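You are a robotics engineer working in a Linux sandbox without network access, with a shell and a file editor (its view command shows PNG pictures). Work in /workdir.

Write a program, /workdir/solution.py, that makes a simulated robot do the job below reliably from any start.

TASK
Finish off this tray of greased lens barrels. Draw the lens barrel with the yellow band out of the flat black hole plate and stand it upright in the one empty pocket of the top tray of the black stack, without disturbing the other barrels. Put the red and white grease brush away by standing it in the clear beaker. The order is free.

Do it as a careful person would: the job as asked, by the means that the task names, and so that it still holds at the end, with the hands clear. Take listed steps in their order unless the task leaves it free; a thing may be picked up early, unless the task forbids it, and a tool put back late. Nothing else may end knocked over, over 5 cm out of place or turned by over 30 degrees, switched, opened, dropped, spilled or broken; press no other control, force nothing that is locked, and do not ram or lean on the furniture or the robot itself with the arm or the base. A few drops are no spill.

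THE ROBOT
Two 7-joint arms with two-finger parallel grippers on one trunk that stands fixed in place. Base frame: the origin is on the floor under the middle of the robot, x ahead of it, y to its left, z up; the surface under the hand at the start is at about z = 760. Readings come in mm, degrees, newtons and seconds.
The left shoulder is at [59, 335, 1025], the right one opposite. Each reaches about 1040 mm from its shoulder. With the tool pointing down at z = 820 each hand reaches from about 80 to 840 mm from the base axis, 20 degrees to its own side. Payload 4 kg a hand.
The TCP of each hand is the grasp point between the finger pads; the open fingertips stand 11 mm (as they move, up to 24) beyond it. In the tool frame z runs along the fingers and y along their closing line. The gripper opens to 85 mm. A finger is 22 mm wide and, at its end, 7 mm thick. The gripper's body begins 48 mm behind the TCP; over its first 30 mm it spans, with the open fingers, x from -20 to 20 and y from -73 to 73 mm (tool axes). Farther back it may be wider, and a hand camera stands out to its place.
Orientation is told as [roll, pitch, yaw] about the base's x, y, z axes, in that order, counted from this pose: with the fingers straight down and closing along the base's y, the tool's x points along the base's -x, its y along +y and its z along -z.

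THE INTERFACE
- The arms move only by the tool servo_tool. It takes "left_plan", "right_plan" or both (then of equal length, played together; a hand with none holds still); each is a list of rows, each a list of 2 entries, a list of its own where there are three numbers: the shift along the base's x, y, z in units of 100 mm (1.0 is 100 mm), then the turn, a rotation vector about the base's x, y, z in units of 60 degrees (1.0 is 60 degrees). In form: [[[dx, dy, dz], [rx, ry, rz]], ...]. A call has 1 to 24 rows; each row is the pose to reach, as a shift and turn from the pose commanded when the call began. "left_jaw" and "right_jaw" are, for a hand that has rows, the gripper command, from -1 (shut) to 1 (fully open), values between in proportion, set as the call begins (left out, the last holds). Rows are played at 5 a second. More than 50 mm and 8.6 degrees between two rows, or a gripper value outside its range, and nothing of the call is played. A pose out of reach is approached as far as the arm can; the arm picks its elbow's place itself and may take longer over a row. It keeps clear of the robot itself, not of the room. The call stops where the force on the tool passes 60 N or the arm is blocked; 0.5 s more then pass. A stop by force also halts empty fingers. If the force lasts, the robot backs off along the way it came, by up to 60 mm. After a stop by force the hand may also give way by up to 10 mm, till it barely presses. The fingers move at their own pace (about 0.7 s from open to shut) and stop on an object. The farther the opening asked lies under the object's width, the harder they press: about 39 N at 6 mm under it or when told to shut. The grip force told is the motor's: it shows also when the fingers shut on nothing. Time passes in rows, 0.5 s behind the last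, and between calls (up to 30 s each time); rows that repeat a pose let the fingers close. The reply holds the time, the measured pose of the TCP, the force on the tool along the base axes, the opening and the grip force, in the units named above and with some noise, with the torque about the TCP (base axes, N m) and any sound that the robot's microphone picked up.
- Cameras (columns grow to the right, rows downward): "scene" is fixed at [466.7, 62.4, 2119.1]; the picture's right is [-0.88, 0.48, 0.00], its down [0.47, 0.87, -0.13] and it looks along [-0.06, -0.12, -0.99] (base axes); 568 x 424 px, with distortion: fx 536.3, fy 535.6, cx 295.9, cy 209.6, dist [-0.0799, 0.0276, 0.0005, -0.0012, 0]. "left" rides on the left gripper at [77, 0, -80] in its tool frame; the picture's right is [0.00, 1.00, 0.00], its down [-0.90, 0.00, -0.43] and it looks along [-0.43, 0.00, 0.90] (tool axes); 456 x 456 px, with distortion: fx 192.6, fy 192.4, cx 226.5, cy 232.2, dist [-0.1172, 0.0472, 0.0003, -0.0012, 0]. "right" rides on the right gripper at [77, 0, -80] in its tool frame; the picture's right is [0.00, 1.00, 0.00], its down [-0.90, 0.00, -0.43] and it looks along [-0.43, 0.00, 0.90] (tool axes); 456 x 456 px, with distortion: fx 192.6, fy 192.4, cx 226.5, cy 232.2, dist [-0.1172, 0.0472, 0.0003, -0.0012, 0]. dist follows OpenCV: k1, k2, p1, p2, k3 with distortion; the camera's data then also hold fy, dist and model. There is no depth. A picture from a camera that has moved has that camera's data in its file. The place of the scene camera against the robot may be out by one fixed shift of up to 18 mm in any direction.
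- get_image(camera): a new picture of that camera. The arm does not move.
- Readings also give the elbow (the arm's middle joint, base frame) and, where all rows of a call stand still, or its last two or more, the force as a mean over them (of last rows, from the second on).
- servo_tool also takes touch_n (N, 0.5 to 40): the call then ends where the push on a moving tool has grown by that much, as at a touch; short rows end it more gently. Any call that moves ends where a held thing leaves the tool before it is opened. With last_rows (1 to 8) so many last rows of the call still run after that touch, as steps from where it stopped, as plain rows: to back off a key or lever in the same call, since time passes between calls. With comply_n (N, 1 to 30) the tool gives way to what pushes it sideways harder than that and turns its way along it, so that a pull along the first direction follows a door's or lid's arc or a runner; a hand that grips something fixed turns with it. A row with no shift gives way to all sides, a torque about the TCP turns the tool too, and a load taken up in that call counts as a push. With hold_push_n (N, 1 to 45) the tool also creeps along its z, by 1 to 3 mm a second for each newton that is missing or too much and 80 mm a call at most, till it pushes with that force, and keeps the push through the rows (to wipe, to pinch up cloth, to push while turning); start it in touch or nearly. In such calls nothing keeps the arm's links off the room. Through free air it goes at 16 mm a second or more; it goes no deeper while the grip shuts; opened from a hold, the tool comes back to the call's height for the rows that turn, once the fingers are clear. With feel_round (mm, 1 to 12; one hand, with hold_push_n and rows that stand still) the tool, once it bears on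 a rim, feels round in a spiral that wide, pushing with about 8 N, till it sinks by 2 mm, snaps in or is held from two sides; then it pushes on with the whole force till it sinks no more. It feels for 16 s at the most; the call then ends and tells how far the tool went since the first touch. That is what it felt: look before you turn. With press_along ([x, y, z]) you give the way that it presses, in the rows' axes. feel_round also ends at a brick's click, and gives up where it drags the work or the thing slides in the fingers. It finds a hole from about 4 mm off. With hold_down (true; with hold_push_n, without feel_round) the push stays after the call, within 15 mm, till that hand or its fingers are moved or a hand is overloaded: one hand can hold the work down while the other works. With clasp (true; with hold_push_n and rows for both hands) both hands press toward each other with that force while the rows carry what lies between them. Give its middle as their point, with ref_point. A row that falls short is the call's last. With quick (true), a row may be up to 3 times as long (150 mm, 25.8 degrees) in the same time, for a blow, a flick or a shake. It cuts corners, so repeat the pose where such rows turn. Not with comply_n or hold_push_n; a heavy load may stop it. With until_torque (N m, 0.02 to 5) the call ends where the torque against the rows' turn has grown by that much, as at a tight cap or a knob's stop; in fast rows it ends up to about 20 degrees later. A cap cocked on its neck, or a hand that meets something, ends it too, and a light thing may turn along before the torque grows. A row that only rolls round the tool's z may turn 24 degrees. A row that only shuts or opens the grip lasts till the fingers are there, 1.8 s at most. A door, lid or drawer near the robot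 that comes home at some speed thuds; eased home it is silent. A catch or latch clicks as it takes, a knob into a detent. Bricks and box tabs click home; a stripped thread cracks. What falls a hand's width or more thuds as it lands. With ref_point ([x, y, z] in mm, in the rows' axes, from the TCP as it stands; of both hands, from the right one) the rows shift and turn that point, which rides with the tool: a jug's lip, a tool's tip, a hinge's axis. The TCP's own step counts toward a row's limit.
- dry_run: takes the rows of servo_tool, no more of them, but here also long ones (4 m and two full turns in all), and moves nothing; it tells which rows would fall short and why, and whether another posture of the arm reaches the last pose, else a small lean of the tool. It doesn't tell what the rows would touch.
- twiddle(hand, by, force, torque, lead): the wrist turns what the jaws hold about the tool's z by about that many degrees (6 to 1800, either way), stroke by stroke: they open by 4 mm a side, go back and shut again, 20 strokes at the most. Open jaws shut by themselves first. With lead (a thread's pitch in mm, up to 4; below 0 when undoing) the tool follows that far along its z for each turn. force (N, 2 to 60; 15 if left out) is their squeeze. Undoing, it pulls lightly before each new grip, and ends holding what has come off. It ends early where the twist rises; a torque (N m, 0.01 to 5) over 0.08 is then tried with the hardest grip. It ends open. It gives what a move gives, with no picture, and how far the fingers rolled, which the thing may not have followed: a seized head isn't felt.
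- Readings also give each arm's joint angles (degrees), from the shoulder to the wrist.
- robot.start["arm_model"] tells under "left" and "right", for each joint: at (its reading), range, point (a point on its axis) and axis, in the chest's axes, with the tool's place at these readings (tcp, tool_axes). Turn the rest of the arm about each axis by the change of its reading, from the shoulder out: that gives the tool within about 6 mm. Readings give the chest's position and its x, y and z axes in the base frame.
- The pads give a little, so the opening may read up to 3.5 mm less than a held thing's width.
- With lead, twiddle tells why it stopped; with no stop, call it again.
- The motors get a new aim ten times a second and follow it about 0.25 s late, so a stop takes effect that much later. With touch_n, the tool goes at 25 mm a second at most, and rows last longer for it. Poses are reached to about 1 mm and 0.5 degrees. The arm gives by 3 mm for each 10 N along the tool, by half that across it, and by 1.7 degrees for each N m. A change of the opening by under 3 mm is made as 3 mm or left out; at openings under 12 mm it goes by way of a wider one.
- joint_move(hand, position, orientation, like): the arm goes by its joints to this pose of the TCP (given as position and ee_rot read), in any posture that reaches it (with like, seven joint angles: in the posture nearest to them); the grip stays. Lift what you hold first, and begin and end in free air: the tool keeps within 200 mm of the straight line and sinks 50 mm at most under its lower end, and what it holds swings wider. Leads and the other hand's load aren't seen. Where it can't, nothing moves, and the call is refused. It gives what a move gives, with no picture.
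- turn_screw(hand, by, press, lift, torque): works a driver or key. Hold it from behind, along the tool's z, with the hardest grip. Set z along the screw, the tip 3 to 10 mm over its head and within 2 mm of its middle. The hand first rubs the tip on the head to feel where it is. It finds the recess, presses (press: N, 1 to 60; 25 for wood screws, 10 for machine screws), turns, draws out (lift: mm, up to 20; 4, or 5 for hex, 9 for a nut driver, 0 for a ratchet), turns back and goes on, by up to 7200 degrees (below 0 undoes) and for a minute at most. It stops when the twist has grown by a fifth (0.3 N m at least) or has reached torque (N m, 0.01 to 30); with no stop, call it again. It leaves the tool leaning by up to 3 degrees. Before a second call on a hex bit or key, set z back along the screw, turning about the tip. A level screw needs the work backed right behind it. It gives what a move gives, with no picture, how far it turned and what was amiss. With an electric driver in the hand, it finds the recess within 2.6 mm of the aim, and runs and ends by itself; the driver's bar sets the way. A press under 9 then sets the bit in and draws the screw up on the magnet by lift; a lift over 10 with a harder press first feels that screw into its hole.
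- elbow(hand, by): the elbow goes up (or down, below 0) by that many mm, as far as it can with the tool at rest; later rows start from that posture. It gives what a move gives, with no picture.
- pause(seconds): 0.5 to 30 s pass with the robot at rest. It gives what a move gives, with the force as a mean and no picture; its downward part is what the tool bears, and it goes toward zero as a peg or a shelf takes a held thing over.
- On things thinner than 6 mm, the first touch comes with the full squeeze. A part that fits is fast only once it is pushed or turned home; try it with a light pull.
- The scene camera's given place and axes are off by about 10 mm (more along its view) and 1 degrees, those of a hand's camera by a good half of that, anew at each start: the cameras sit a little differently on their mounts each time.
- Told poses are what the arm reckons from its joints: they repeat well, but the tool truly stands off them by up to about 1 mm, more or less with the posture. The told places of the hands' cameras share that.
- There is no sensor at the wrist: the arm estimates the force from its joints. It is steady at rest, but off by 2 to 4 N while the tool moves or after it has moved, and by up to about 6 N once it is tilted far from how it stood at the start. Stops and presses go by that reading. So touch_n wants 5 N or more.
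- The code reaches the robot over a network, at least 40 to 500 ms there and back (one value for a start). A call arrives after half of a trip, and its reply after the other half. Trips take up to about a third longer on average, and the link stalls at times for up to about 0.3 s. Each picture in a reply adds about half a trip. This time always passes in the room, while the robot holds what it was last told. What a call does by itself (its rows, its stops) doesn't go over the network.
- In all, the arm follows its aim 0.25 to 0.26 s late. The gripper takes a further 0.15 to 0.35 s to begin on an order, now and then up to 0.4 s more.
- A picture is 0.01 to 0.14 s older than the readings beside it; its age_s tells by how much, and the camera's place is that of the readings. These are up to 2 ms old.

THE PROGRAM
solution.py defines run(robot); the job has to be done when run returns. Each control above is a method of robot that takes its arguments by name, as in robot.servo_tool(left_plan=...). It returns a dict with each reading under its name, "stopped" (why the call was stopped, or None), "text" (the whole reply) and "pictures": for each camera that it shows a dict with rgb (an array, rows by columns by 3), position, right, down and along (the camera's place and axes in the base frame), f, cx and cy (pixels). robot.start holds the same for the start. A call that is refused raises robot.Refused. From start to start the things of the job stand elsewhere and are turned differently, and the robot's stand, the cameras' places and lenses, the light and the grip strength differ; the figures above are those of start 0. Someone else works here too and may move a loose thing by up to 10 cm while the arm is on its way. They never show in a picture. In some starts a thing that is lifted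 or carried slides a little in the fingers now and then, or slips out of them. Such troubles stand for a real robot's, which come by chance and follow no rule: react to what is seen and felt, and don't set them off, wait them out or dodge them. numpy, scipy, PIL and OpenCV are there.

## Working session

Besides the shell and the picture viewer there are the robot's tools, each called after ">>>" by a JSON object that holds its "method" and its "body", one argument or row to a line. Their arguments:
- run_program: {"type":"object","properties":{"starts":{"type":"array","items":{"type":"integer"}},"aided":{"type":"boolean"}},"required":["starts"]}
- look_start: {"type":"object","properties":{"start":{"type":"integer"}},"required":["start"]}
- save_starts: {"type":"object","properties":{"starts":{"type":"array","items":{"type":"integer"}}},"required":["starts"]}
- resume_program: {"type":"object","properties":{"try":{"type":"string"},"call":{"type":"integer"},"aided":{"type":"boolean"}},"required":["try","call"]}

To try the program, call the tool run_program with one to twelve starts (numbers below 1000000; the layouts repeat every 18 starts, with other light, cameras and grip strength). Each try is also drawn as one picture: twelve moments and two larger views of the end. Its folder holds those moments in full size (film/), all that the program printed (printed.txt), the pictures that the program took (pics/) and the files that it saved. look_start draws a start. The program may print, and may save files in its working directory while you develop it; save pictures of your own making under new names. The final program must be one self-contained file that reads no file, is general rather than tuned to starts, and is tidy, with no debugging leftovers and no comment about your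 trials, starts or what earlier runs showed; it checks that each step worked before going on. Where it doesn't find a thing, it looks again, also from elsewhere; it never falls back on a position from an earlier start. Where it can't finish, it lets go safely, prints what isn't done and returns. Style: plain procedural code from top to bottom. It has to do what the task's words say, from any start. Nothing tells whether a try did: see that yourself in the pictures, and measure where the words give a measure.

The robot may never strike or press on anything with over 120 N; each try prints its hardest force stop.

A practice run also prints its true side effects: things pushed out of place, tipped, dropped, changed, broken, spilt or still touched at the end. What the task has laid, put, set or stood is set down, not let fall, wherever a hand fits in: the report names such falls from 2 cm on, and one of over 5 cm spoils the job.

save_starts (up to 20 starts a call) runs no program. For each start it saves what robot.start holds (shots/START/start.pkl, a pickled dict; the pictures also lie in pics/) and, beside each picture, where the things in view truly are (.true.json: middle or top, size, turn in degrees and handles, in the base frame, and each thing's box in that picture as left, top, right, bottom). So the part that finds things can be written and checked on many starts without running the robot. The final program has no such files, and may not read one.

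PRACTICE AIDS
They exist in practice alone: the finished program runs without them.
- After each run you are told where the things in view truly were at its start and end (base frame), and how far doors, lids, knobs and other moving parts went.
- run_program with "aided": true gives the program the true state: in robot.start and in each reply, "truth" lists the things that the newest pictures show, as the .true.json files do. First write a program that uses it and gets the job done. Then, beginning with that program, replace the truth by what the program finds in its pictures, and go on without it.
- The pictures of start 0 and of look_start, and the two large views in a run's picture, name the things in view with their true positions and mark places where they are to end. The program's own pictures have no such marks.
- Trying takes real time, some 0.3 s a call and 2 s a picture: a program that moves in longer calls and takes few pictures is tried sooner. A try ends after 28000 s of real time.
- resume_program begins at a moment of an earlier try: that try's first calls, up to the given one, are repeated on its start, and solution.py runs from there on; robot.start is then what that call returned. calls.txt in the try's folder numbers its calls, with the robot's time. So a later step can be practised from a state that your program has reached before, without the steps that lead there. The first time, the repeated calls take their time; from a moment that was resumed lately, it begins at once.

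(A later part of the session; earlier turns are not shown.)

>>> {"method": "run_program", "body": {
  "starts": [7001,7002,7003,7004,7005,7006,7007,7008,7009,7010],
  "aided": true
}}

```text
start 7001: the program ran to its end; ended at 156 s after 79 calls; force stops 0; side effects: none; picture: runs/040_start7001/film.png
truly, at the start (base frame, mm): sample lens barrel middle [484.0, 94.0, 790.0], turned -90.0 degrees; front right pocket top [488.0, 217.0, 854.0], turned -77.0 degrees; grease brush middle [434.0, -161.0, 764.0], turned 65.0 degrees; beaker top [750.0, -120.0, 764.0], turned -90.0 degrees; lens barrel middle [478.0, 261.0, 872.0], turned -90.0 degrees; lens barrel middle [533.0, 228.0, 872.0], turned -90.0 degrees; lens barrel middle [468.0, 305.0, 872.0], turned -90.0 degrees; lens barrel middle [523.0, 272.0, 872.0], turned -90.0 degrees; lens barrel middle [513.0, 315.0, 872.0], turned -90.0 degrees; lens barrel middle [458.0, 349.0, 872.0], turned -90.0 degrees; lens barrel middle [578.0, 238.0, 872.0], turned -90.0 degrees; lens barrel middle [568.0, 282.0, 872.0], turned -90.0 degrees; lens barrel middle [503.0, 359.0, 872.0], turned -90.0 degrees; lens barrel middle [558.0, 326.0, 872.0], turned -90.0 degrees; top blister tray middle [562.0, 303.0, 862.0], turned -77.0 degrees; greased lens barrel middle [622.0, 248.0, 872.0], turned -137.0 degrees
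truly, at the end (base frame, mm): sample lens barrel middle [484.0, 94.0, 790.0], turned -90.0 degrees; front right pocket top [488.0, 217.0, 854.0], turned -77.0 degrees; grease brush middle [773.0, -107.0, 854.0], turned 28.0 degrees; beaker top [750.0, -120.0, 764.0], turned -90.0 degrees; lens barrel middle [458.0, 349.0, 872.0], turned -90.0 degrees; lens barrel middle [503.0, 359.0, 872.0], turned -90.0 degrees; lens barrel middle [468.0, 305.0, 872.0], turned -90.0 degrees; lens barrel middle [548.0, 370.0, 872.0], turned -90.0 degrees; lens barrel middle [513.0, 315.0, 872.0], turned -90.0 degrees; lens barrel middle [558.0, 326.0, 872.0], turned -90.0 degrees; lens barrel middle [478.0, 261.0, 872.0], turned -90.0 degrees; greased lens barrel middle [592.0, 380.0, 872.0], turned -136.0 degrees; lens barrel middle [523.0, 272.0, 872.0], turned -90.0 degrees; top blister tray middle [562.0, 303.0, 862.0], turned -77.0 degrees; greased lens barrel middle [602.0, 336.0, 872.0], turned -128.0 degrees; lens barrel middle [568.0, 282.0, 872.0], turned -90.0 degrees
truly, parts that move: loupe case lid turns from 0 (shut) to 100 (open) degrees: -0 at the start, -0 to -0 on the way, -0 at the end
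57 brush [ 441. -147.  765.] 65 -0 [122, 0, 1, True] [-1.  0. 21.]
61 drop at [ 441. -147.  938.] -> [ 435. -160.  764.] 65.0 0
61 ['carry_brush'] emulated: the held thing left the tool
111 brush [ 441. -145.  765.] 65 -0 [122, 0, 1, True] [-1. -1. 20.]
126 ['stand_brush'] right short
t 156 pics 27 takes 0/2 pokes 0

start 7002: the program ran to its end; ended at 159 s after 79 calls; force stops 0; side effects: none; picture: runs/040_start7002/film.png
truly, at the start (base frame, mm): sample lens barrel middle [434.0, 44.0, 790.0], turned -90.0 degrees; front right pocket top [438.0, 167.0, 854.0], turned -77.0 degrees; grease brush middle [384.0, -211.0, 764.0], turned 65.0 degrees; beaker top [700.0, -170.0, 764.0], turned -90.0 degrees; black mesh dust cover middle [412.0, -371.0, 794.0], its own corners [[347.0, -328.0, 762.0], [308.0, -426.0, 763.0], [506.0, -470.0, 765.0], [504.0, -278.0, 762.0]], 65% lying open; lens barrel middle [428.0, 211.0, 872.0], turned -90.0 degrees; grease dish middle [477.0, -186.0, 773.0], turned -90.0 degrees; white wrapping paper middle [497.0, -180.0, 768.0], its own corners [[460.0, -48.0, 788.0], [362.0, -227.0, 760.0], [532.0, -310.0, 772.0], [625.0, -141.0, 781.0]], 96% lying open; lens barrel middle [483.0, 178.0, 872.0], turned -90.0 degrees; lens barrel middle [418.0, 255.0, 872.0], turned -90.0 degrees; lens barrel middle [473.0, 222.0, 872.0], turned -90.0 degrees; lens barrel middle [463.0, 265.0, 872.0], turned -90.0 degrees; lens barrel middle [408.0, 299.0, 872.0], turned -90.0 degrees; lens barrel middle [528.0, 188.0, 872.0], turned -90.0 degrees; black parts box middle [590.0, -375.0, 775.0], turned -80.0 degrees; lens barrel middle [518.0, 232.0, 872.0], turned -90.0 degrees
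truly, at the end (base frame, mm): sample lens barrel middle [434.0, 44.0, 790.0], turned -90.0 degrees; front right pocket top [438.0, 167.0, 854.0], turned -77.0 degrees; grease brush middle [723.0, -157.0, 855.0], turned 22.0 degrees; beaker top [700.0, -170.0, 764.0], turned -90.0 degrees; lens barrel middle [453.0, 309.0, 872.0], turned -90.0 degrees; lens barrel middle [498.0, 320.0, 872.0], turned -90.0 degrees; lens barrel middle [408.0, 299.0, 872.0], turned -90.0 degrees; greased lens barrel middle [542.0, 330.0, 872.0], turned -136.0 degrees; lens barrel middle [463.0, 265.0, 872.0], turned -90.0 degrees; lens barrel middle [508.0, 276.0, 872.0], turned -90.0 degrees; lens barrel middle [418.0, 255.0, 872.0], turned -90.0 degrees; greased lens barrel middle [587.0, 340.0, 872.0], turned 154.0 degrees; greased lens barrel middle [552.0, 286.0, 872.0], turned -128.0 degrees; top blister tray middle [512.0, 253.0, 862.0], turned -77.0 degrees; lens barrel middle [473.0, 222.0, 872.0], turned -90.0 degrees; greased lens barrel middle [597.0, 296.0, 872.0], turned -67.0 degrees
truly, parts that move: loupe case lid turns from 0 (shut) to 100 (open) degrees: -0 at the start, -0 to -0 on the way, -0 at the end
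62 brush [ 391. -196.  764.] 65 0 [122, 0, 1, True] [-1. -0. 21.]
65 drop at [ 390. -196.  937.] -> [ 385. -213.  764.] 61.0 0
65 ['carry_brush'] emulated: the held thing left the tool
116 brush [ 393. -198.  764.] 61 0 [122, 0, 1, True] [-0. -1. 20.]
t 159 pics 27 takes 0/2 pokes 0

start 7003: the program ran to its end; ended at 174 s after 79 calls; force stops 0; side effects: none; picture: runs/040_start7003/film.png
truly, at the start (base frame, mm): sample lens barrel middle [484.0, 44.0, 790.0], turned -90.0 degrees; front right pocket top [488.0, 167.0, 854.0], turned -77.0 degrees; grease brush middle [434.0, -211.0, 764.0], turned 65.0 degrees; beaker top [750.0, -170.0, 764.0], turned -90.0 degrees; lens barrel middle [478.0, 211.0, 872.0], turned -90.0 degrees; lens barrel middle [468.0, 255.0, 872.0], turned -90.0 degrees; lens barrel middle [533.0, 178.0, 872.0], turned -90.0 degrees; lens barrel middle [523.0, 222.0, 872.0], turned -90.0 degrees; lens barrel middle [513.0, 265.0, 872.0], turned -90.0 degrees; lens barrel middle [458.0, 299.0, 872.0], turned -90.0 degrees; lens barrel middle [578.0, 188.0, 872.0], turned -90.0 degrees; lens barrel middle [568.0, 232.0, 872.0], turned -90.0 degrees; lens barrel middle [503.0, 309.0, 872.0], turned -90.0 degrees; lens barrel middle [558.0, 276.0, 872.0], turned -90.0 degrees; top blister tray middle [562.0, 253.0, 862.0], turned -77.0 degrees; lens barrel middle [548.0, 320.0, 872.0], turned -90.0 degrees
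truly, at the end (base frame, mm): sample lens barrel middle [484.0, 44.0, 790.0], turned -90.0 degrees; front right pocket top [488.0, 167.0, 854.0], turned -77.0 degrees; grease brush middle [773.0, -157.0, 854.0], turned 26.0 degrees; beaker top [750.0, -170.0, 764.0], turned -90.0 degrees; lens barrel middle [458.0, 299.0, 872.0], turned -90.0 degrees; lens barrel middle [503.0, 309.0, 872.0], turned -90.0 degrees; lens barrel middle [548.0, 320.0, 872.0], turned -90.0 degrees; lens barrel middle [468.0, 255.0, 872.0], turned -90.0 degrees; lens barrel middle [513.0, 265.0, 872.0], turned -90.0 degrees; greased lens barrel middle [592.0, 330.0, 872.0], turned -136.0 degrees; lens barrel middle [558.0, 276.0, 872.0], turned -90.0 degrees; greased lens barrel middle [602.0, 286.0, 872.0], turned -128.0 degrees; lens barrel middle [478.0, 211.0, 872.0], turned -90.0 degrees; lens barrel middle [523.0, 222.0, 872.0], turned -90.0 degrees; greased lens barrel middle [637.0, 340.0, 872.0], turned 154.0 degrees; top blister tray middle [562.0, 253.0, 862.0], turned -77.0 degrees
truly, parts that move: loupe case lid turns from 0 (shut) to 100 (open) degrees: -0 at the start, -0 to -0 on the way, -0 at the end
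68 brush [ 441. -197.  764.] 65 0 [122, 0, 1, True] [-0. -0. 22.]
72 drop at [ 441. -197. 1000.] -> [ 435. -211.  764.] 64.0 0
72 ['carry_brush'] emulated: the held thing left the tool
127 brush [ 442. -196.  764.] 64 0 [122, 0, 1, True] [-0. -1. 21.]
t 174 pics 27 takes 0/2 pokes 0

start 7004: the program ran to its end; ended at 175 s after 79 calls; force stops 0; side effects: none; picture: runs/040_start7004/film.png
truly, at the start (base frame, mm): sample lens barrel middle [484.0, -56.0, 790.0], turned -90.0 degrees; front right pocket top [488.0, 67.0, 854.0], turned -77.0 degrees; grease brush middle [434.0, -311.0, 764.0], turned 65.0 degrees; beaker top [750.0, -270.0, 764.0], turned -90.0 degrees; lens barrel middle [478.0, 111.0, 872.0], turned -90.0 degrees; lens barrel middle [533.0, 78.0, 872.0], turned -90.0 degrees; lens barrel middle [523.0, 122.0, 872.0], turned -90.0 degrees; lens barrel middle [468.0, 155.0, 872.0], turned -90.0 degrees; lens barrel middle [578.0, 88.0, 872.0], turned -90.0 degrees; lens barrel middle [513.0, 165.0, 872.0], turned -90.0 degrees; lens barrel middle [568.0, 132.0, 872.0], turned -90.0 degrees; lens barrel middle [458.0, 199.0, 872.0], turned -90.0 degrees; lens barrel middle [558.0, 176.0, 872.0], turned -90.0 degrees; top blister tray middle [562.0, 153.0, 862.0], turned -77.0 degrees; lens barrel middle [503.0, 209.0, 872.0], turned -90.0 degrees; greased lens barrel middle [622.0, 98.0, 872.0], turned -137.0 degrees
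truly, at the end (base frame, mm): sample lens barrel middle [484.0, -56.0, 790.0], turned -90.0 degrees; front right pocket top [488.0, 67.0, 854.0], turned -77.0 degrees; grease brush middle [774.0, -257.0, 855.0], turned 16.0 degrees; beaker top [750.0, -270.0, 764.0], turned -90.0 degrees; lens barrel middle [503.0, 209.0, 872.0], turned -90.0 degrees; lens barrel middle [458.0, 199.0, 872.0], turned -90.0 degrees; lens barrel middle [548.0, 220.0, 872.0], turned -90.0 degrees; black mesh dust cover middle [462.0, -471.0, 794.0], its own corners [[397.0, -428.0, 762.0], [358.0, -526.0, 763.0], [556.0, -570.0, 765.0], [554.0, -378.0, 762.0]], 65% lying open; greased lens barrel middle [592.0, 230.0, 872.0], turned -136.0 degrees; lens barrel middle [513.0, 165.0, 872.0], turned -90.0 degrees; lens barrel middle [468.0, 155.0, 872.0], turned -90.0 degrees; greased lens barrel middle [637.0, 240.0, 872.0], turned 154.0 degrees; lens barrel middle [558.0, 176.0, 872.0], turned -90.0 degrees; greased lens barrel middle [602.0, 186.0, 872.0], turned -128.0 degrees; grease dish middle [527.0, -286.0, 773.0], turned -89.0 degrees; top blister tray middle [562.0, 153.0, 862.0], turned -77.0 degrees
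truly, parts that move: loupe case lid turns from 0 (shut) to 100 (open) degrees: -0 at the start, -0 to -0 on the way, -0 at the end
67 brush [ 441. -296.  764.] 65 1 [122, 0, 1, True] [ 0.  0. 22.]
73 drop at [ 573. -285. 1000.] -> [ 609. -276.  784.] 31.0 40
73 ['carry_brush'] emulated: the held thing left the tool
128 brush [ 624. -267.  781.] 31 -12 [122, 0, 1, True] [-0. -1. 15.]
t 175 pics 27 takes 0/2 pokes 0

start 7005: the program ran to its end; ended at 111 s after 50 calls; force stops 0; side effects: none; picture: runs/040_start7005/film.png
truly, at the start (base frame, mm): sample lens barrel middle [484.0, 44.0, 790.0], turned -90.0 degrees; front right pocket top [488.0, 167.0, 854.0], turned -77.0 degrees; grease brush middle [434.0, -211.0, 764.0], turned 65.0 degrees; beaker top [803.0, -165.0, 764.0], turned 170.0 degrees; lens barrel middle [478.0, 211.0, 872.0], turned -90.0 degrees; lens barrel middle [533.0, 178.0, 872.0], turned -90.0 degrees; lens barrel middle [523.0, 222.0, 872.0], turned -90.0 degrees; lens barrel middle [468.0, 255.0, 872.0], turned -90.0 degrees; lens barrel middle [578.0, 188.0, 872.0], turned -90.0 degrees; lens barrel middle [513.0, 266.0, 872.0], turned -90.0 degrees; lens barrel middle [568.0, 232.0, 872.0], turned -90.0 degrees; lens barrel middle [458.0, 299.0, 872.0], turned -90.0 degrees; top blister tray middle [562.0, 254.0, 862.0], turned -77.0 degrees; lens barrel middle [558.0, 276.0, 872.0], turned -90.0 degrees; lens barrel middle [503.0, 309.0, 872.0], turned -90.0 degrees; greased lens barrel middle [622.0, 198.0, 872.0], turned -137.0 degrees
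truly, at the end (base frame, mm): sample lens barrel middle [484.0, 44.0, 790.0], turned -90.0 degrees; front right pocket top [488.0, 167.0, 854.0], turned -77.0 degrees; grease brush middle [827.0, -154.0, 854.0], turned 22.0 degrees; beaker top [803.0, -165.0, 764.0], turned 170.0 degrees; lens barrel middle [458.0, 299.0, 872.0], turned -90.0 degrees; lens barrel middle [503.0, 309.0, 872.0], turned -90.0 degrees; lens barrel middle [548.0, 320.0, 872.0], turned -90.0 degrees; lens barrel middle [468.0, 255.0, 872.0], turned -90.0 degrees; lens barrel middle [513.0, 266.0, 872.0], turned -90.0 degrees; greased lens barrel middle [592.0, 330.0, 872.0], turned -136.0 degrees; lens barrel middle [558.0, 276.0, 872.0], turned -90.0 degrees; greased lens barrel middle [602.0, 286.0, 872.0], turned -128.0 degrees; lens barrel middle [478.0, 211.0, 872.0], turned -90.0 degrees; lens barrel middle [523.0, 222.0, 872.0], turned -90.0 degrees; greased lens barrel middle [637.0, 340.0, 872.0], turned 155.0 degrees; top blister tray middle [562.0, 254.0, 862.0], turned -77.0 degrees
truly, parts that move: bench scale tare button slides from 0 (shut) to 2 (open) mm: -0 at the start, -0 to -0 on the way, -0 at the end
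41 ['stand_brush'] right short
64 brush [ 441. -198.  766.] 65 0 [122, 0, 1, True] [-1. -0. 19.]
80 ['stand_brush'] right short
t 111 pics 18 takes 0/1 pokes 0

start 7006: the program ran to its end; ended at 195 s after 79 calls; force stops 0; side effects: none; picture: runs/040_start7006/film.png
truly, at the start (base frame, mm): sample lens barrel middle [534.0, 44.0, 790.0], turned -90.0 degrees; front right pocket top [538.0, 167.0, 854.0], turned -77.0 degrees; grease brush middle [484.0, -211.0, 764.0], turned 65.0 degrees; beaker top [801.0, -131.0, 764.0], turned 103.0 degrees; lens barrel middle [528.0, 211.0, 872.0], turned -90.0 degrees; lens barrel middle [518.0, 255.0, 872.0], turned -90.0 degrees; lens barrel middle [583.0, 178.0, 872.0], turned -90.0 degrees; lens barrel middle [573.0, 222.0, 872.0], turned -90.0 degrees; lens barrel middle [508.0, 299.0, 872.0], turned -90.0 degrees; lens barrel middle [563.0, 266.0, 872.0], turned -90.0 degrees; folded white wipe middle [457.0, -141.0, 765.0], its own corners [[461.0, -79.0, 761.0], [454.0, -79.0, 762.0], [450.0, -81.0, 763.0], [461.0, -83.0, 764.0]], 28% lying open; lens barrel middle [553.0, 309.0, 872.0], turned -90.0 degrees; lens barrel middle [628.0, 188.0, 872.0], turned -90.0 degrees; lens barrel middle [618.0, 232.0, 872.0], turned -90.0 degrees; lens barrel middle [608.0, 276.0, 872.0], turned -90.0 degrees; top blister tray middle [612.0, 254.0, 862.0], turned -77.0 degrees
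truly, at the end (base frame, mm): sample lens barrel middle [534.0, 44.0, 790.0], turned -90.0 degrees; front right pocket top [538.0, 167.0, 854.0], turned -77.0 degrees; grease brush middle [823.0, -116.0, 855.0], turned 26.0 degrees; beaker top [801.0, -131.0, 764.0], turned 103.0 degrees; lens barrel middle [508.0, 299.0, 872.0], turned -90.0 degrees; lens barrel middle [553.0, 309.0, 872.0], turned -90.0 degrees; lens barrel middle [518.0, 255.0, 872.0], turned -90.0 degrees; lens barrel middle [598.0, 320.0, 872.0], turned -90.0 degrees; lens barrel middle [563.0, 266.0, 872.0], turned -90.0 degrees; lens barrel middle [608.0, 276.0, 872.0], turned -90.0 degrees; lens barrel middle [528.0, 211.0, 872.0], turned -90.0 degrees; greased lens barrel middle [642.0, 330.0, 872.0], turned -136.0 degrees; lens barrel middle [573.0, 222.0, 872.0], turned -90.0 degrees; black mesh dust cover middle [512.0, -371.0, 794.0], its own corners [[447.0, -328.0, 762.0], [408.0, -426.0, 763.0], [606.0, -469.0, 765.0], [604.0, -278.0, 762.0]], 65% lying open; clear tray cover middle [519.0, -609.0, 858.0], turned -100.0 degrees; top blister tray middle [612.0, 254.0, 862.0], turned -77.0 degrees
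truly, parts that move: loupe case lid turns from 0 (shut) to 100 (open) degrees: -0 at the start, -0 to -0 on the way, -0 at the end
52 ['stand_brush'] right short
78 brush [ 491. -197.  765.] 65 0 [122, 0, 1, True] [-0. -0. 21.]
82 drop at [ 492. -197.  969.] -> [ 487. -209.  764.] 64.0 0
82 ['carry_brush'] emulated: the held thing left the tool
119 ['stand_brush'] right short
145 brush [ 494. -194.  765.] 65 -0 [122, 0, 1, True] [-0. -1. 21.]
164 ['stand_brush'] right short
t 194 pics 27 takes 0/2 pokes 0

start 7007: the program ran to its end; ended at 171 s after 80 calls; force stops 0; side effects: none; picture: runs/040_start7007/film.png
truly, at the start (base frame, mm): sample lens barrel middle [584.0, 94.0, 790.0], turned -90.0 degrees; front right pocket top [588.0, 217.0, 854.0], turned -77.0 degrees; grease brush middle [534.0, -161.0, 764.0], turned 65.0 degrees; beaker top [850.0, -120.0, 764.0], turned -90.0 degrees; lens barrel middle [578.0, 261.0, 872.0], turned -90.0 degrees; lens barrel middle [568.0, 305.0, 872.0], turned -90.0 degrees; lens barrel middle [558.0, 349.0, 872.0], turned -90.0 degrees; lens barrel middle [633.0, 228.0, 872.0], turned -90.0 degrees; lens barrel middle [623.0, 272.0, 872.0], turned -90.0 degrees; lens barrel middle [613.0, 315.0, 872.0], turned -90.0 degrees; lens barrel middle [603.0, 359.0, 872.0], turned -90.0 degrees; lens barrel middle [534.0, 128.0, 790.0], turned -150.0 degrees; lens barrel middle [678.0, 238.0, 872.0], turned -90.0 degrees; lens barrel middle [668.0, 282.0, 872.0], turned -90.0 degrees; lens barrel middle [658.0, 326.0, 872.0], turned -90.0 degrees; top blister tray middle [662.0, 303.0, 862.0], turned -77.0 degrees
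truly, at the end (base frame, mm): sample lens barrel middle [584.0, 94.0, 790.0], turned -90.0 degrees; front right pocket top [588.0, 217.0, 854.0], turned -77.0 degrees; grease brush middle [873.0, -107.0, 854.0], turned 25.0 degrees; beaker top [850.0, -120.0, 764.0], turned -90.0 degrees; lens barrel middle [558.0, 349.0, 872.0], turned -90.0 degrees; lens barrel middle [568.0, 305.0, 872.0], turned -90.0 degrees; lens barrel middle [603.0, 359.0, 872.0], turned -90.0 degrees; lens barrel middle [613.0, 315.0, 872.0], turned -90.0 degrees; lens barrel middle [578.0, 261.0, 872.0], turned -90.0 degrees; lens barrel middle [648.0, 370.0, 872.0], turned -90.0 degrees; clear tray cover middle [569.0, -559.0, 858.0], turned -100.0 degrees; lens barrel middle [623.0, 272.0, 872.0], turned -90.0 degrees; clear tray cover middle [569.0, -559.0, 850.0], turned -100.0 degrees; lens barrel middle [658.0, 326.0, 872.0], turned -90.0 degrees; clear tray cover middle [569.0, -559.0, 841.0], turned -100.0 degrees; clear tray cover middle [569.0, -558.0, 833.0], turned -100.0 degrees
truly, parts that move: loupe case lid turns from 0 (shut) to 100 (open) degrees: -0 at the start, -0 to -0 on the way, -0 at the end
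42 ['stand_brush'] right short
64 brush [ 542. -147.  765.] 65 0 [122, 0, 1, True] [-0.  0. 20.]
69 drop at [ 652. -163. 1000.] -> [ 628. -166.  789.] 52.0 45
69 ['carry_brush'] emulated: the held thing left the tool
88 ['stand_brush'] right short
101 ['stand_brush'] right short
123 brush [ 639. -154.  790.] 52 -1 [122, 0, 1, True] [-0. -0. 15.]
140 ['stand_brush'] right short
t 171 pics 27 takes 0/2 pokes 0

start 7008: the program ran to its end; ended at 170 s after 79 calls; force stops 0; side effects: none; picture: runs/040_start7008/film.png
truly, at the start (base frame, mm): sample lens barrel middle [484.0, 44.0, 790.0], turned -90.0 degrees; front right pocket top [488.0, 167.0, 854.0], turned -77.0 degrees; grease brush middle [434.0, -211.0, 764.0], turned 65.0 degrees; beaker top [795.0, -164.0, 764.0], turned 173.0 degrees; lens barrel middle [478.0, 211.0, 872.0], turned -90.0 degrees; lens barrel middle [533.0, 178.0, 872.0], turned -90.0 degrees; lens barrel middle [523.0, 222.0, 872.0], turned -90.0 degrees; lens barrel middle [468.0, 255.0, 872.0], turned -90.0 degrees; lens barrel middle [578.0, 188.0, 872.0], turned -90.0 degrees; lens barrel middle [513.0, 266.0, 872.0], turned -90.0 degrees; lens barrel middle [568.0, 232.0, 872.0], turned -90.0 degrees; lens barrel middle [458.0, 299.0, 872.0], turned -90.0 degrees; lens barrel middle [558.0, 276.0, 872.0], turned -90.0 degrees; top blister tray middle [562.0, 254.0, 862.0], turned -77.0 degrees; lens barrel middle [503.0, 309.0, 872.0], turned -90.0 degrees; greased lens barrel middle [622.0, 198.0, 872.0], turned -137.0 degrees
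truly, at the end (base frame, mm): sample lens barrel middle [484.0, 44.0, 790.0], turned -90.0 degrees; front right pocket top [488.0, 167.0, 854.0], turned -77.0 degrees; grease brush middle [820.0, -154.0, 854.0], turned 22.0 degrees; beaker top [795.0, -164.0, 764.0], turned 173.0 degrees; lens barrel middle [458.0, 299.0, 872.0], turned -90.0 degrees; lens barrel middle [503.0, 309.0, 872.0], turned -90.0 degrees; lens barrel middle [548.0, 320.0, 872.0], turned -90.0 degrees; lens barrel middle [468.0, 255.0, 872.0], turned -90.0 degrees; lens barrel middle [513.0, 266.0, 872.0], turned -90.0 degrees; greased lens barrel middle [592.0, 330.0, 872.0], turned -136.0 degrees; lens barrel middle [558.0, 276.0, 872.0], turned -90.0 degrees; greased lens barrel middle [602.0, 286.0, 872.0], turned -128.0 degrees; lens barrel middle [478.0, 211.0, 872.0], turned -90.0 degrees; lens barrel middle [523.0, 222.0, 872.0], turned -90.0 degrees; top blister tray middle [562.0, 254.0, 862.0], turned -77.0 degrees; lens barrel middle [568.0, 232.0, 872.0], turned -90.0 degrees
truly, parts that move: loupe case lid turns from 0 (shut) to 100 (open) degrees: -0 at the start, -0 to -0 on the way, -0 at the end; bench scale tare button slides from 0 (shut) to 2 (open) mm: -0 at the start, -0 to -0 on the way, -0 at the end
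42 ['stand_brush'] right short
65 brush [ 441. -197.  764.] 65 0 [122, 0, 1, True] [-1. -1. 21.]
69 drop at [ 478. -198. 1001.] -> [ 435. -211.  764.] 64.0 0
69 ['carry_brush'] emulated: the held thing left the tool
99 ['stand_brush'] right short
122 brush [ 442. -196.  764.] 64 0 [122, 0, 1, True] [ 0. -1. 21.]
138 ['stand_brush'] right short
t 170 pics 27 takes 0/2 pokes 0

start 7009: the program ran to its end; ended at 104 s after 54 calls; force stops 0; side effects: none; picture: runs/040_start7009/film.png
truly, at the start (base frame, mm): sample lens barrel middle [534.0, 94.0, 790.0], turned -90.0 degrees; front right pocket top [538.0, 217.0, 854.0], turned -77.0 degrees; grease brush middle [484.0, -161.0, 764.0], turned 65.0 degrees; beaker top [873.0, -122.0, 764.0], turned -146.0 degrees; lens barrel middle [528.0, 261.0, 872.0], turned -90.0 degrees; lens barrel middle [518.0, 305.0, 872.0], turned -90.0 degrees; lens barrel middle [508.0, 349.0, 872.0], turned -90.0 degrees; lens barrel middle [583.0, 228.0, 872.0], turned -90.0 degrees; lens barrel middle [573.0, 272.0, 872.0], turned -90.0 degrees; lens barrel middle [563.0, 316.0, 872.0], turned -90.0 degrees; lens barrel middle [553.0, 359.0, 872.0], turned -90.0 degrees; lens barrel middle [628.0, 238.0, 872.0], turned -90.0 degrees; lens barrel middle [618.0, 282.0, 872.0], turned -90.0 degrees; lens barrel middle [608.0, 326.0, 872.0], turned -90.0 degrees; folded white wipe middle [457.0, -91.0, 765.0], its own corners [[461.0, -29.0, 761.0], [454.0, -29.0, 762.0], [450.0, -31.0, 763.0], [461.0, -33.0, 764.0]], 28% lying open; top blister tray middle [612.0, 304.0, 862.0], turned -77.0 degrees
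truly, at the end (base frame, mm): sample lens barrel middle [534.0, 94.0, 790.0], turned -90.0 degrees; front right pocket top [538.0, 217.0, 854.0], turned -77.0 degrees; grease brush middle [897.0, -106.0, 853.0], turned 33.0 degrees; beaker top [873.0, -122.0, 764.0], turned -146.0 degrees; lens barrel middle [508.0, 349.0, 872.0], turned -90.0 degrees; lens barrel middle [553.0, 359.0, 872.0], turned -90.0 degrees; lens barrel middle [518.0, 305.0, 872.0], turned -90.0 degrees; lens barrel middle [563.0, 316.0, 872.0], turned -90.0 degrees; lens barrel middle [598.0, 370.0, 872.0], turned -90.0 degrees; lens barrel middle [528.0, 261.0, 872.0], turned -90.0 degrees; lens barrel middle [608.0, 326.0, 872.0], turned -90.0 degrees; lens barrel middle [573.0, 272.0, 872.0], turned -90.0 degrees; clear tray cover middle [519.0, -559.0, 858.0], turned -100.0 degrees; greased lens barrel middle [642.0, 380.0, 872.0], turned -136.0 degrees; clear tray cover middle [519.0, -559.0, 850.0], turned -100.0 degrees; top blister tray middle [612.0, 304.0, 862.0], turned -77.0 degrees
truly, parts that move: bench scale tare button slides from 0 (shut) to 2 (open) mm: -0 at the start, -0 to -0 on the way, -0 at the end
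36 ['stand_brush'] right short
58 brush [ 491. -146.  765.] 65 0 [122, 0, 1, True] [-1. -1. 20.]
66 drop at [ 878. -117.  907.] -> [ 897. -106.  853.] 33.0 59
66 ['lower_brush'] emulated: the held thing left the tool
70 ['stand_brush'] right short
72 ['stand_brush'] right short
73 ['stand_brush'] right short
91 [] right short
92 [] right short
93 [] right short
t 104 pics 18 takes 0/1 pokes 0

start 7010: the program ran to its end; ended at 107 s after 50 calls; force stops 0; side effects: none; picture: runs/040_start7010/film.png
truly, at the start (base frame, mm): sample lens barrel middle [484.0, 44.0, 790.0], turned -90.0 degrees; front right pocket top [488.0, 167.0, 854.0], turned -77.0 degrees; grease brush middle [434.0, -211.0, 764.0], turned 65.0 degrees; beaker top [750.0, -170.0, 764.0], turned -90.0 degrees; lens barrel middle [478.0, 211.0, 872.0], turned -90.0 degrees; lens barrel middle [468.0, 255.0, 872.0], turned -90.0 degrees; lens barrel middle [533.0, 178.0, 872.0], turned -90.0 degrees; lens barrel middle [523.0, 222.0, 872.0], turned -90.0 degrees; lens barrel middle [458.0, 299.0, 872.0], turned -90.0 degrees; lens barrel middle [513.0, 266.0, 872.0], turned -90.0 degrees; lens barrel middle [578.0, 188.0, 872.0], turned -90.0 degrees; black mesh dust cover middle [462.0, -371.0, 794.0], its own corners [[397.0, -328.0, 762.0], [358.0, -426.0, 763.0], [556.0, -469.0, 765.0], [554.0, -278.0, 762.0]], 65% lying open; lens barrel middle [568.0, 232.0, 872.0], turned -90.0 degrees; lens barrel middle [434.0, 78.0, 790.0], turned -150.0 degrees; lens barrel middle [503.0, 309.0, 872.0], turned -90.0 degrees; folded white wipe middle [407.0, -141.0, 765.0], its own corners [[411.0, -79.0, 761.0], [404.0, -79.0, 762.0], [400.0, -81.0, 763.0], [411.0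, -83.0, 764.0]], 28% lying open
truly, at the end (base frame, mm): sample lens barrel middle [484.0, 44.0, 790.0], turned -90.0 degrees; front right pocket top [488.0, 167.0, 854.0], turned -77.0 degrees; grease brush middle [775.0, -162.0, 854.0], turned 8.0 degrees; beaker top [750.0, -170.0, 764.0], turned -90.0 degrees; lens barrel middle [458.0, 299.0, 872.0], turned -90.0 degrees; lens barrel middle [503.0, 309.0, 872.0], turned -90.0 degrees; lens barrel middle [548.0, 320.0, 872.0], turned -90.0 degrees; lens barrel middle [468.0, 255.0, 872.0], turned -90.0 degrees; lens barrel middle [513.0, 266.0, 872.0], turned -90.0 degrees; greased lens barrel middle [592.0, 330.0, 872.0], turned -136.0 degrees; lens barrel middle [558.0, 276.0, 872.0], turned -90.0 degrees; greased lens barrel middle [602.0, 286.0, 872.0], turned -128.0 degrees; lens barrel middle [478.0, 211.0, 872.0], turned -90.0 degrees; lens barrel middle [523.0, 222.0, 872.0], turned -90.0 degrees; greased lens barrel middle [637.0, 340.0, 872.0], turned 155.0 degrees; top blister tray middle [562.0, 254.0, 862.0], turned -77.0 degrees
truly, parts that move: loupe case lid turns from 0 (shut) to 100 (open) degrees: -0 at the start, -0 to -0 on the way, -0 at the end
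61 brush [ 441. -197.  765.] 65 0 [122, 0, 1, True] [-1. -1. 20.]
69 drop at [ 742. -171.  956.] -> [ 775. -162.  854.] 8.0 58
69 ['lower_brush'] emulated: the held thing left the tool
73 ['stand_brush'] right short
t 106 pics 18 takes 0/1 pokes 0
```

```bash
cd /workdir && ls && cat build.sh && wc -l p_*.py && ls runs | tail -20
```

```text
P.pkl
P2.pkl
aid1.py
aid2.py
aid3.py
aid4.py
base.py
brows.pkl
bsets.pkl
build.sh
cams.py
cand.pkl
cfg.py
crops.pkl
dev.py
devwrap.py
inj.py
lsheet.py
mk.sh
mounts.pkl
old
opt.log
p_cal.py
p_cam.py
p_head.py
p_job1.py
p_job2.py
p_move.py
p_see1.py
p_see2.py
p_see3.py
pics
pk.npy
res.py
runs
sets.pkl
sheet.py
shots
solution.py
start0
t_b12.py
t_bar.py
t_bf.py
t_bsets.py
t_c.py
t_cal.py
t_cand.py
t_col.py
t_cov.py
t_eq.py
t_fb.py
t_find.py
t_grip.py
t_h.py
t_hand.py
t_lag.py
t_map.py
t_nf.py
t_opt.py
t_opt2.py
t_pk.py
t_plan.py
t_plan2.py
t_prep.py
t_prof.py
t_r1.py
t_r2.py
t_ring.py
t_ring2.py
t_sets.py
t_sl.py
t_syn.py
t_sz.py
t_thr.py
t_thr2.py
t_v.py
t_v1.py
t_x.py
tab.py
thr0.pkl
thr1.pkl
v
x_cover.py
x_track.py
#!/bin/bash
# build.sh [extra dev files]  -> solution.py
cd /workdir
python3 - "$@" <<'PY'
import sys
parts=[open(f+'.py').read().strip('\n') for f in ['p_head','p_cam','p_cal','p_see1','p_see2','p_see3','p_move','p_job1','p_job2']]
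s='\n\n\n'.join(parts)+'\n'
for f in sys.argv[1:]: s+=open(f).read()
open('solution.py','w').write(s)
compile(s,'solution.py','exec')
PY
   74 p_cal.py
  101 p_cam.py
   24 p_head.py
  219 p_job1.py
  161 p_job2.py
  182 p_move.py
  131 p_see1.py
   88 p_see2.py
   81 p_see3.py
 1061 total
039_start1106
039_start12
039_start13
039_start201
039_start6001
039_start6002
039_start6003
039_start6004
039_start6005
039_start6006
040_start7001
040_start7002
040_start7003
040_start7004
040_start7005
040_start7006
040_start7007
040_start7008
040_start7009
040_start7010
```

```bash
cd /workdir && cat p_move.py
```

```text
# ---------------------------------------------------------------- Moving and looking

# Views as (turn away from the arm's reach, pitch, distance, aim to the side).
NEAR_VIEWS = [(55, -18, 270, 0), (100, -18, 270, 0), (130, 30, 280, 0), (165, -15, 270, 0)]
FAR_VIEWS = [(130, 38, 290, 0), (180, 26, 270, 0), (230, 38, 290, 0)]
CALIBRATION_VIEWS = [(50, 0, 370, 0), (50, 0, 290, 0.4), (50, 0, 290, -0.4), (50, -25, 300, 0),
                     (100, -25, 300, 0), (110, 22, 290, 0), (165, 0, 300, 0.25), (165, -15, 300, -0.25)]
HOME_JOINTS = [-10, 12, 0, 88, 0, 80, 140]
WORK_SPOTS = {"left": np.array([530, 30, 768.0]), "right": np.array([530, -90, 768.0])}
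BENCH_SPOTS = [np.array([x, y, MAT]) for x in (450, 760) for y in (-420, -170, 80, 330)]


def attitude(yaw, pitch, roll=0.0):
    """The tool's axes. The camera is on the side opposite to the yaw; a positive pitch lifts that side."""
    return Rotation.from_euler("xyz", [roll, pitch, yaw], degrees=True).as_matrix() * [-1, 1, -1]


def pose(tcp, yaw, pitch):
    return np.r_[tcp, yaw, pitch, 0.0]


def raised(start, by):
    return start + [0, 0, by, 0, 0, 0]


def raised_to(start, z):
    return raised(start, max(z - start[2], 0))


def hand_for(place, held, yaw, pitch):
    """The hand's pose that brings a point of the tool frame to this place."""
    return pose(place - attitude(yaw, pitch) @ held, yaw, pitch)


def backed(start, by):
    return hand_for(start[:3], np.array([0, 0, by]), *start[3:5])


def note(arm, reply, yaw):
    """Keep a reply's readings of this arm. Its yaw counts on past a half turn, nearest to the given one."""
    roll, pitch, told = reply[arm["hand"] + "_ee_rot"]
    arm["pose"] = np.r_[reply[arm["hand"] + "_position"], yaw + (told - yaw + 180) % 360 - 180, pitch, roll]
    arm["gap"] = reply[arm["hand"] + "_finger_gap"]
    arm["holds"] = arm["gap"] > 4 and reply[arm["hand"] + "_grasp_force"] > 5


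def new_arm(robot, hand):
    side = 1 if hand == "left" else -1
    arm = {"robot": robot, "hand": hand, "side": side, "shoulder": SHOULDER * [1, side, 1], "mount": np.zeros(6)}
    note(arm, robot.start, 0)
    return arm


def route(start, poses, step, turn):
    """Poses from start through the given ones, less than step (mm) and turn (degrees) apart."""
    way = [start]
    for goal in poses:
        change = goal - way[-1]
        count = int(max(np.linalg.norm(change[:3]) / step, np.linalg.norm(change[3:]) / turn)) + 1
        way += list(way[-1] + np.outer(np.arange(1, count + 1) / count, change))
    return way[1:]


def plan(arm, way):
    """The rows for these poses, as the argument that the robot takes."""
    rows, turn = [], np.zeros(3)
    for goal in way:
        short = Rotation.from_matrix(attitude(*goal[3:]) @ attitude(*arm["pose"][3:]).T).as_rotvec(degrees=True)
        turn = min(short, short - 360 * unit(short), key=lambda v: np.linalg.norm(v - turn))
        rows.append([((goal - arm["pose"])[:3] / 100).tolist(), (turn / 60).tolist()])
    return {arm["hand"] + "_plan": rows}


def is_at(arm, goal):
    return np.abs(arm["pose"] - goal).max() < 3


def move(arm, *poses, step=45.0, gap=None, **options):
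    """Go through the poses; whether the hand got there without a stop."""
    if gap is not None:
        options[arm["hand"] + "_jaw"] = gap / 42.5 - 1
    while poses:
        way = route(arm["pose"], poses, step, 7.8)
        part, poses = way[:21], way[21:]
        reply = arm["robot"].servo_tool(**plan(arm, part + part[-1:]), **options)
        note(arm, reply, part[-1][3])
        if reply["stopped"] or not is_at(arm, part[-1]):
            return False
    return True


def stay(arm, **options):
    """A call whose row stands still."""
    reply = arm["robot"].servo_tool(**plan(arm, [arm["pose"]]), **options)
    note(arm, reply, arm["pose"][3])


def set_gap(arm, gap):
    stay(arm, **{arm["hand"] + "_jaw": gap / 42.5 - 1})


def let_go(arm):
    """If the fingers still hold something, lower it until it rests and open them."""
    if arm["holds"]:
        move(arm, raised(arm["pose"], TABLE - arm["pose"][2]), step=4, touch_n=6)
        set_gap(arm, min(arm["gap"] + 12, 85))


def can_reach(arm, *poses):
    way = route(arm["pose"], poses, 400, 50)
    try:
        return "every row is in reach" in arm["robot"].dry_run(**plan(arm, way))["text"]
    except arm["robot"].Refused:
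        return False


def over_the_top(start, goal, height=SAFE_HEIGHT):
    """The way from one pose to another: straight up, across above the things, straight down."""
    return [raised_to(end, height) for end in (start, goal) if end[2] < height - 2] + [goal]


def travel(arm, goal, gap=None):
    return move(arm, *over_the_top(arm["pose"], goal), gap=gap)


def park(arm):
    """Rise clear of the things and go to the arm's own side, into a posture with the elbow up and the wrist unwound."""
    home = pose([450, 400 * arm["side"], 1100], 50 * arm["side"], 0)
    for pitch in (0, 30, -30):
        if arm["pose"][2] < 1010:
            move(arm, pose(at_height(arm["pose"], 1050), arm["pose"][3], pitch))
    if is_at(arm, home):
        return
    try:
        reply = arm["robot"].joint_move(hand=arm["hand"], position=home[:3].tolist(),
                                        orientation=[0, 0, home[3]], like=HOME_JOINTS)
        note(arm, reply, home[3])
    except arm["robot"].Refused:
        move(arm, home)


def look(arm):
    return camera(arm["robot"].get_image(camera=arm["hand"])["pictures"][arm["hand"]], arm["mount"])


def view_pose(arm, spot, turn, pitch, distance, aside):
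    """A pose above the things from which the camera sees the spot clear of the fingers."""
    yaw = bearing(spot - arm["shoulder"]) + arm["side"] * turn
    tcp = spot - attitude(yaw, pitch) @ (CAMERA_PLACE + distance * unit([-0.22, aside, 1]))
    return raised_to(pose(tcp, yaw, pitch), SAFE_HEIGHT)


def look_round(arm, spot, views=None):
    if views is None:
        views = NEAR_VIEWS if apart(spot, arm["shoulder"]) < 640 else FAR_VIEWS
    poses = [view_pose(arm, spot, *view) for view in views]
    if abs(poses[-1][3] - arm["pose"][3]) < abs(poses[0][3] - arm["pose"][3]):
        poses.reverse()
    cams = []
    for goal in poses:
        travel(arm, goal)
        cams.append(look(arm))
    return cams


def calibrate(arm, spot):
    """Find how the hand's camera sits on its mount; gives the pictures taken for it."""
    cams = look_round(arm, spot, CALIBRATION_VIEWS)
    arm["mount"] = fit_mount(cams, track_features(cams, spot))
    return [camera(cam["pic"], arm["mount"]) for cam in cams]


def search(arm, find, near, cams=None):
    """What find makes of the pictures at hand, else of new ones: round near, then all over the arm's side."""
    spots = sorted((s for s in BENCH_SPOTS if arm["side"] * s[1] > -200), key=lambda s: apart(s, near))
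    for spot in [near] * (2 if cams else 1) + spots:
        cams = cams or look_round(arm, spot)
        found = find(cams)
        if found is not None:
            return found, cams
        cams = None
    return None, None
```

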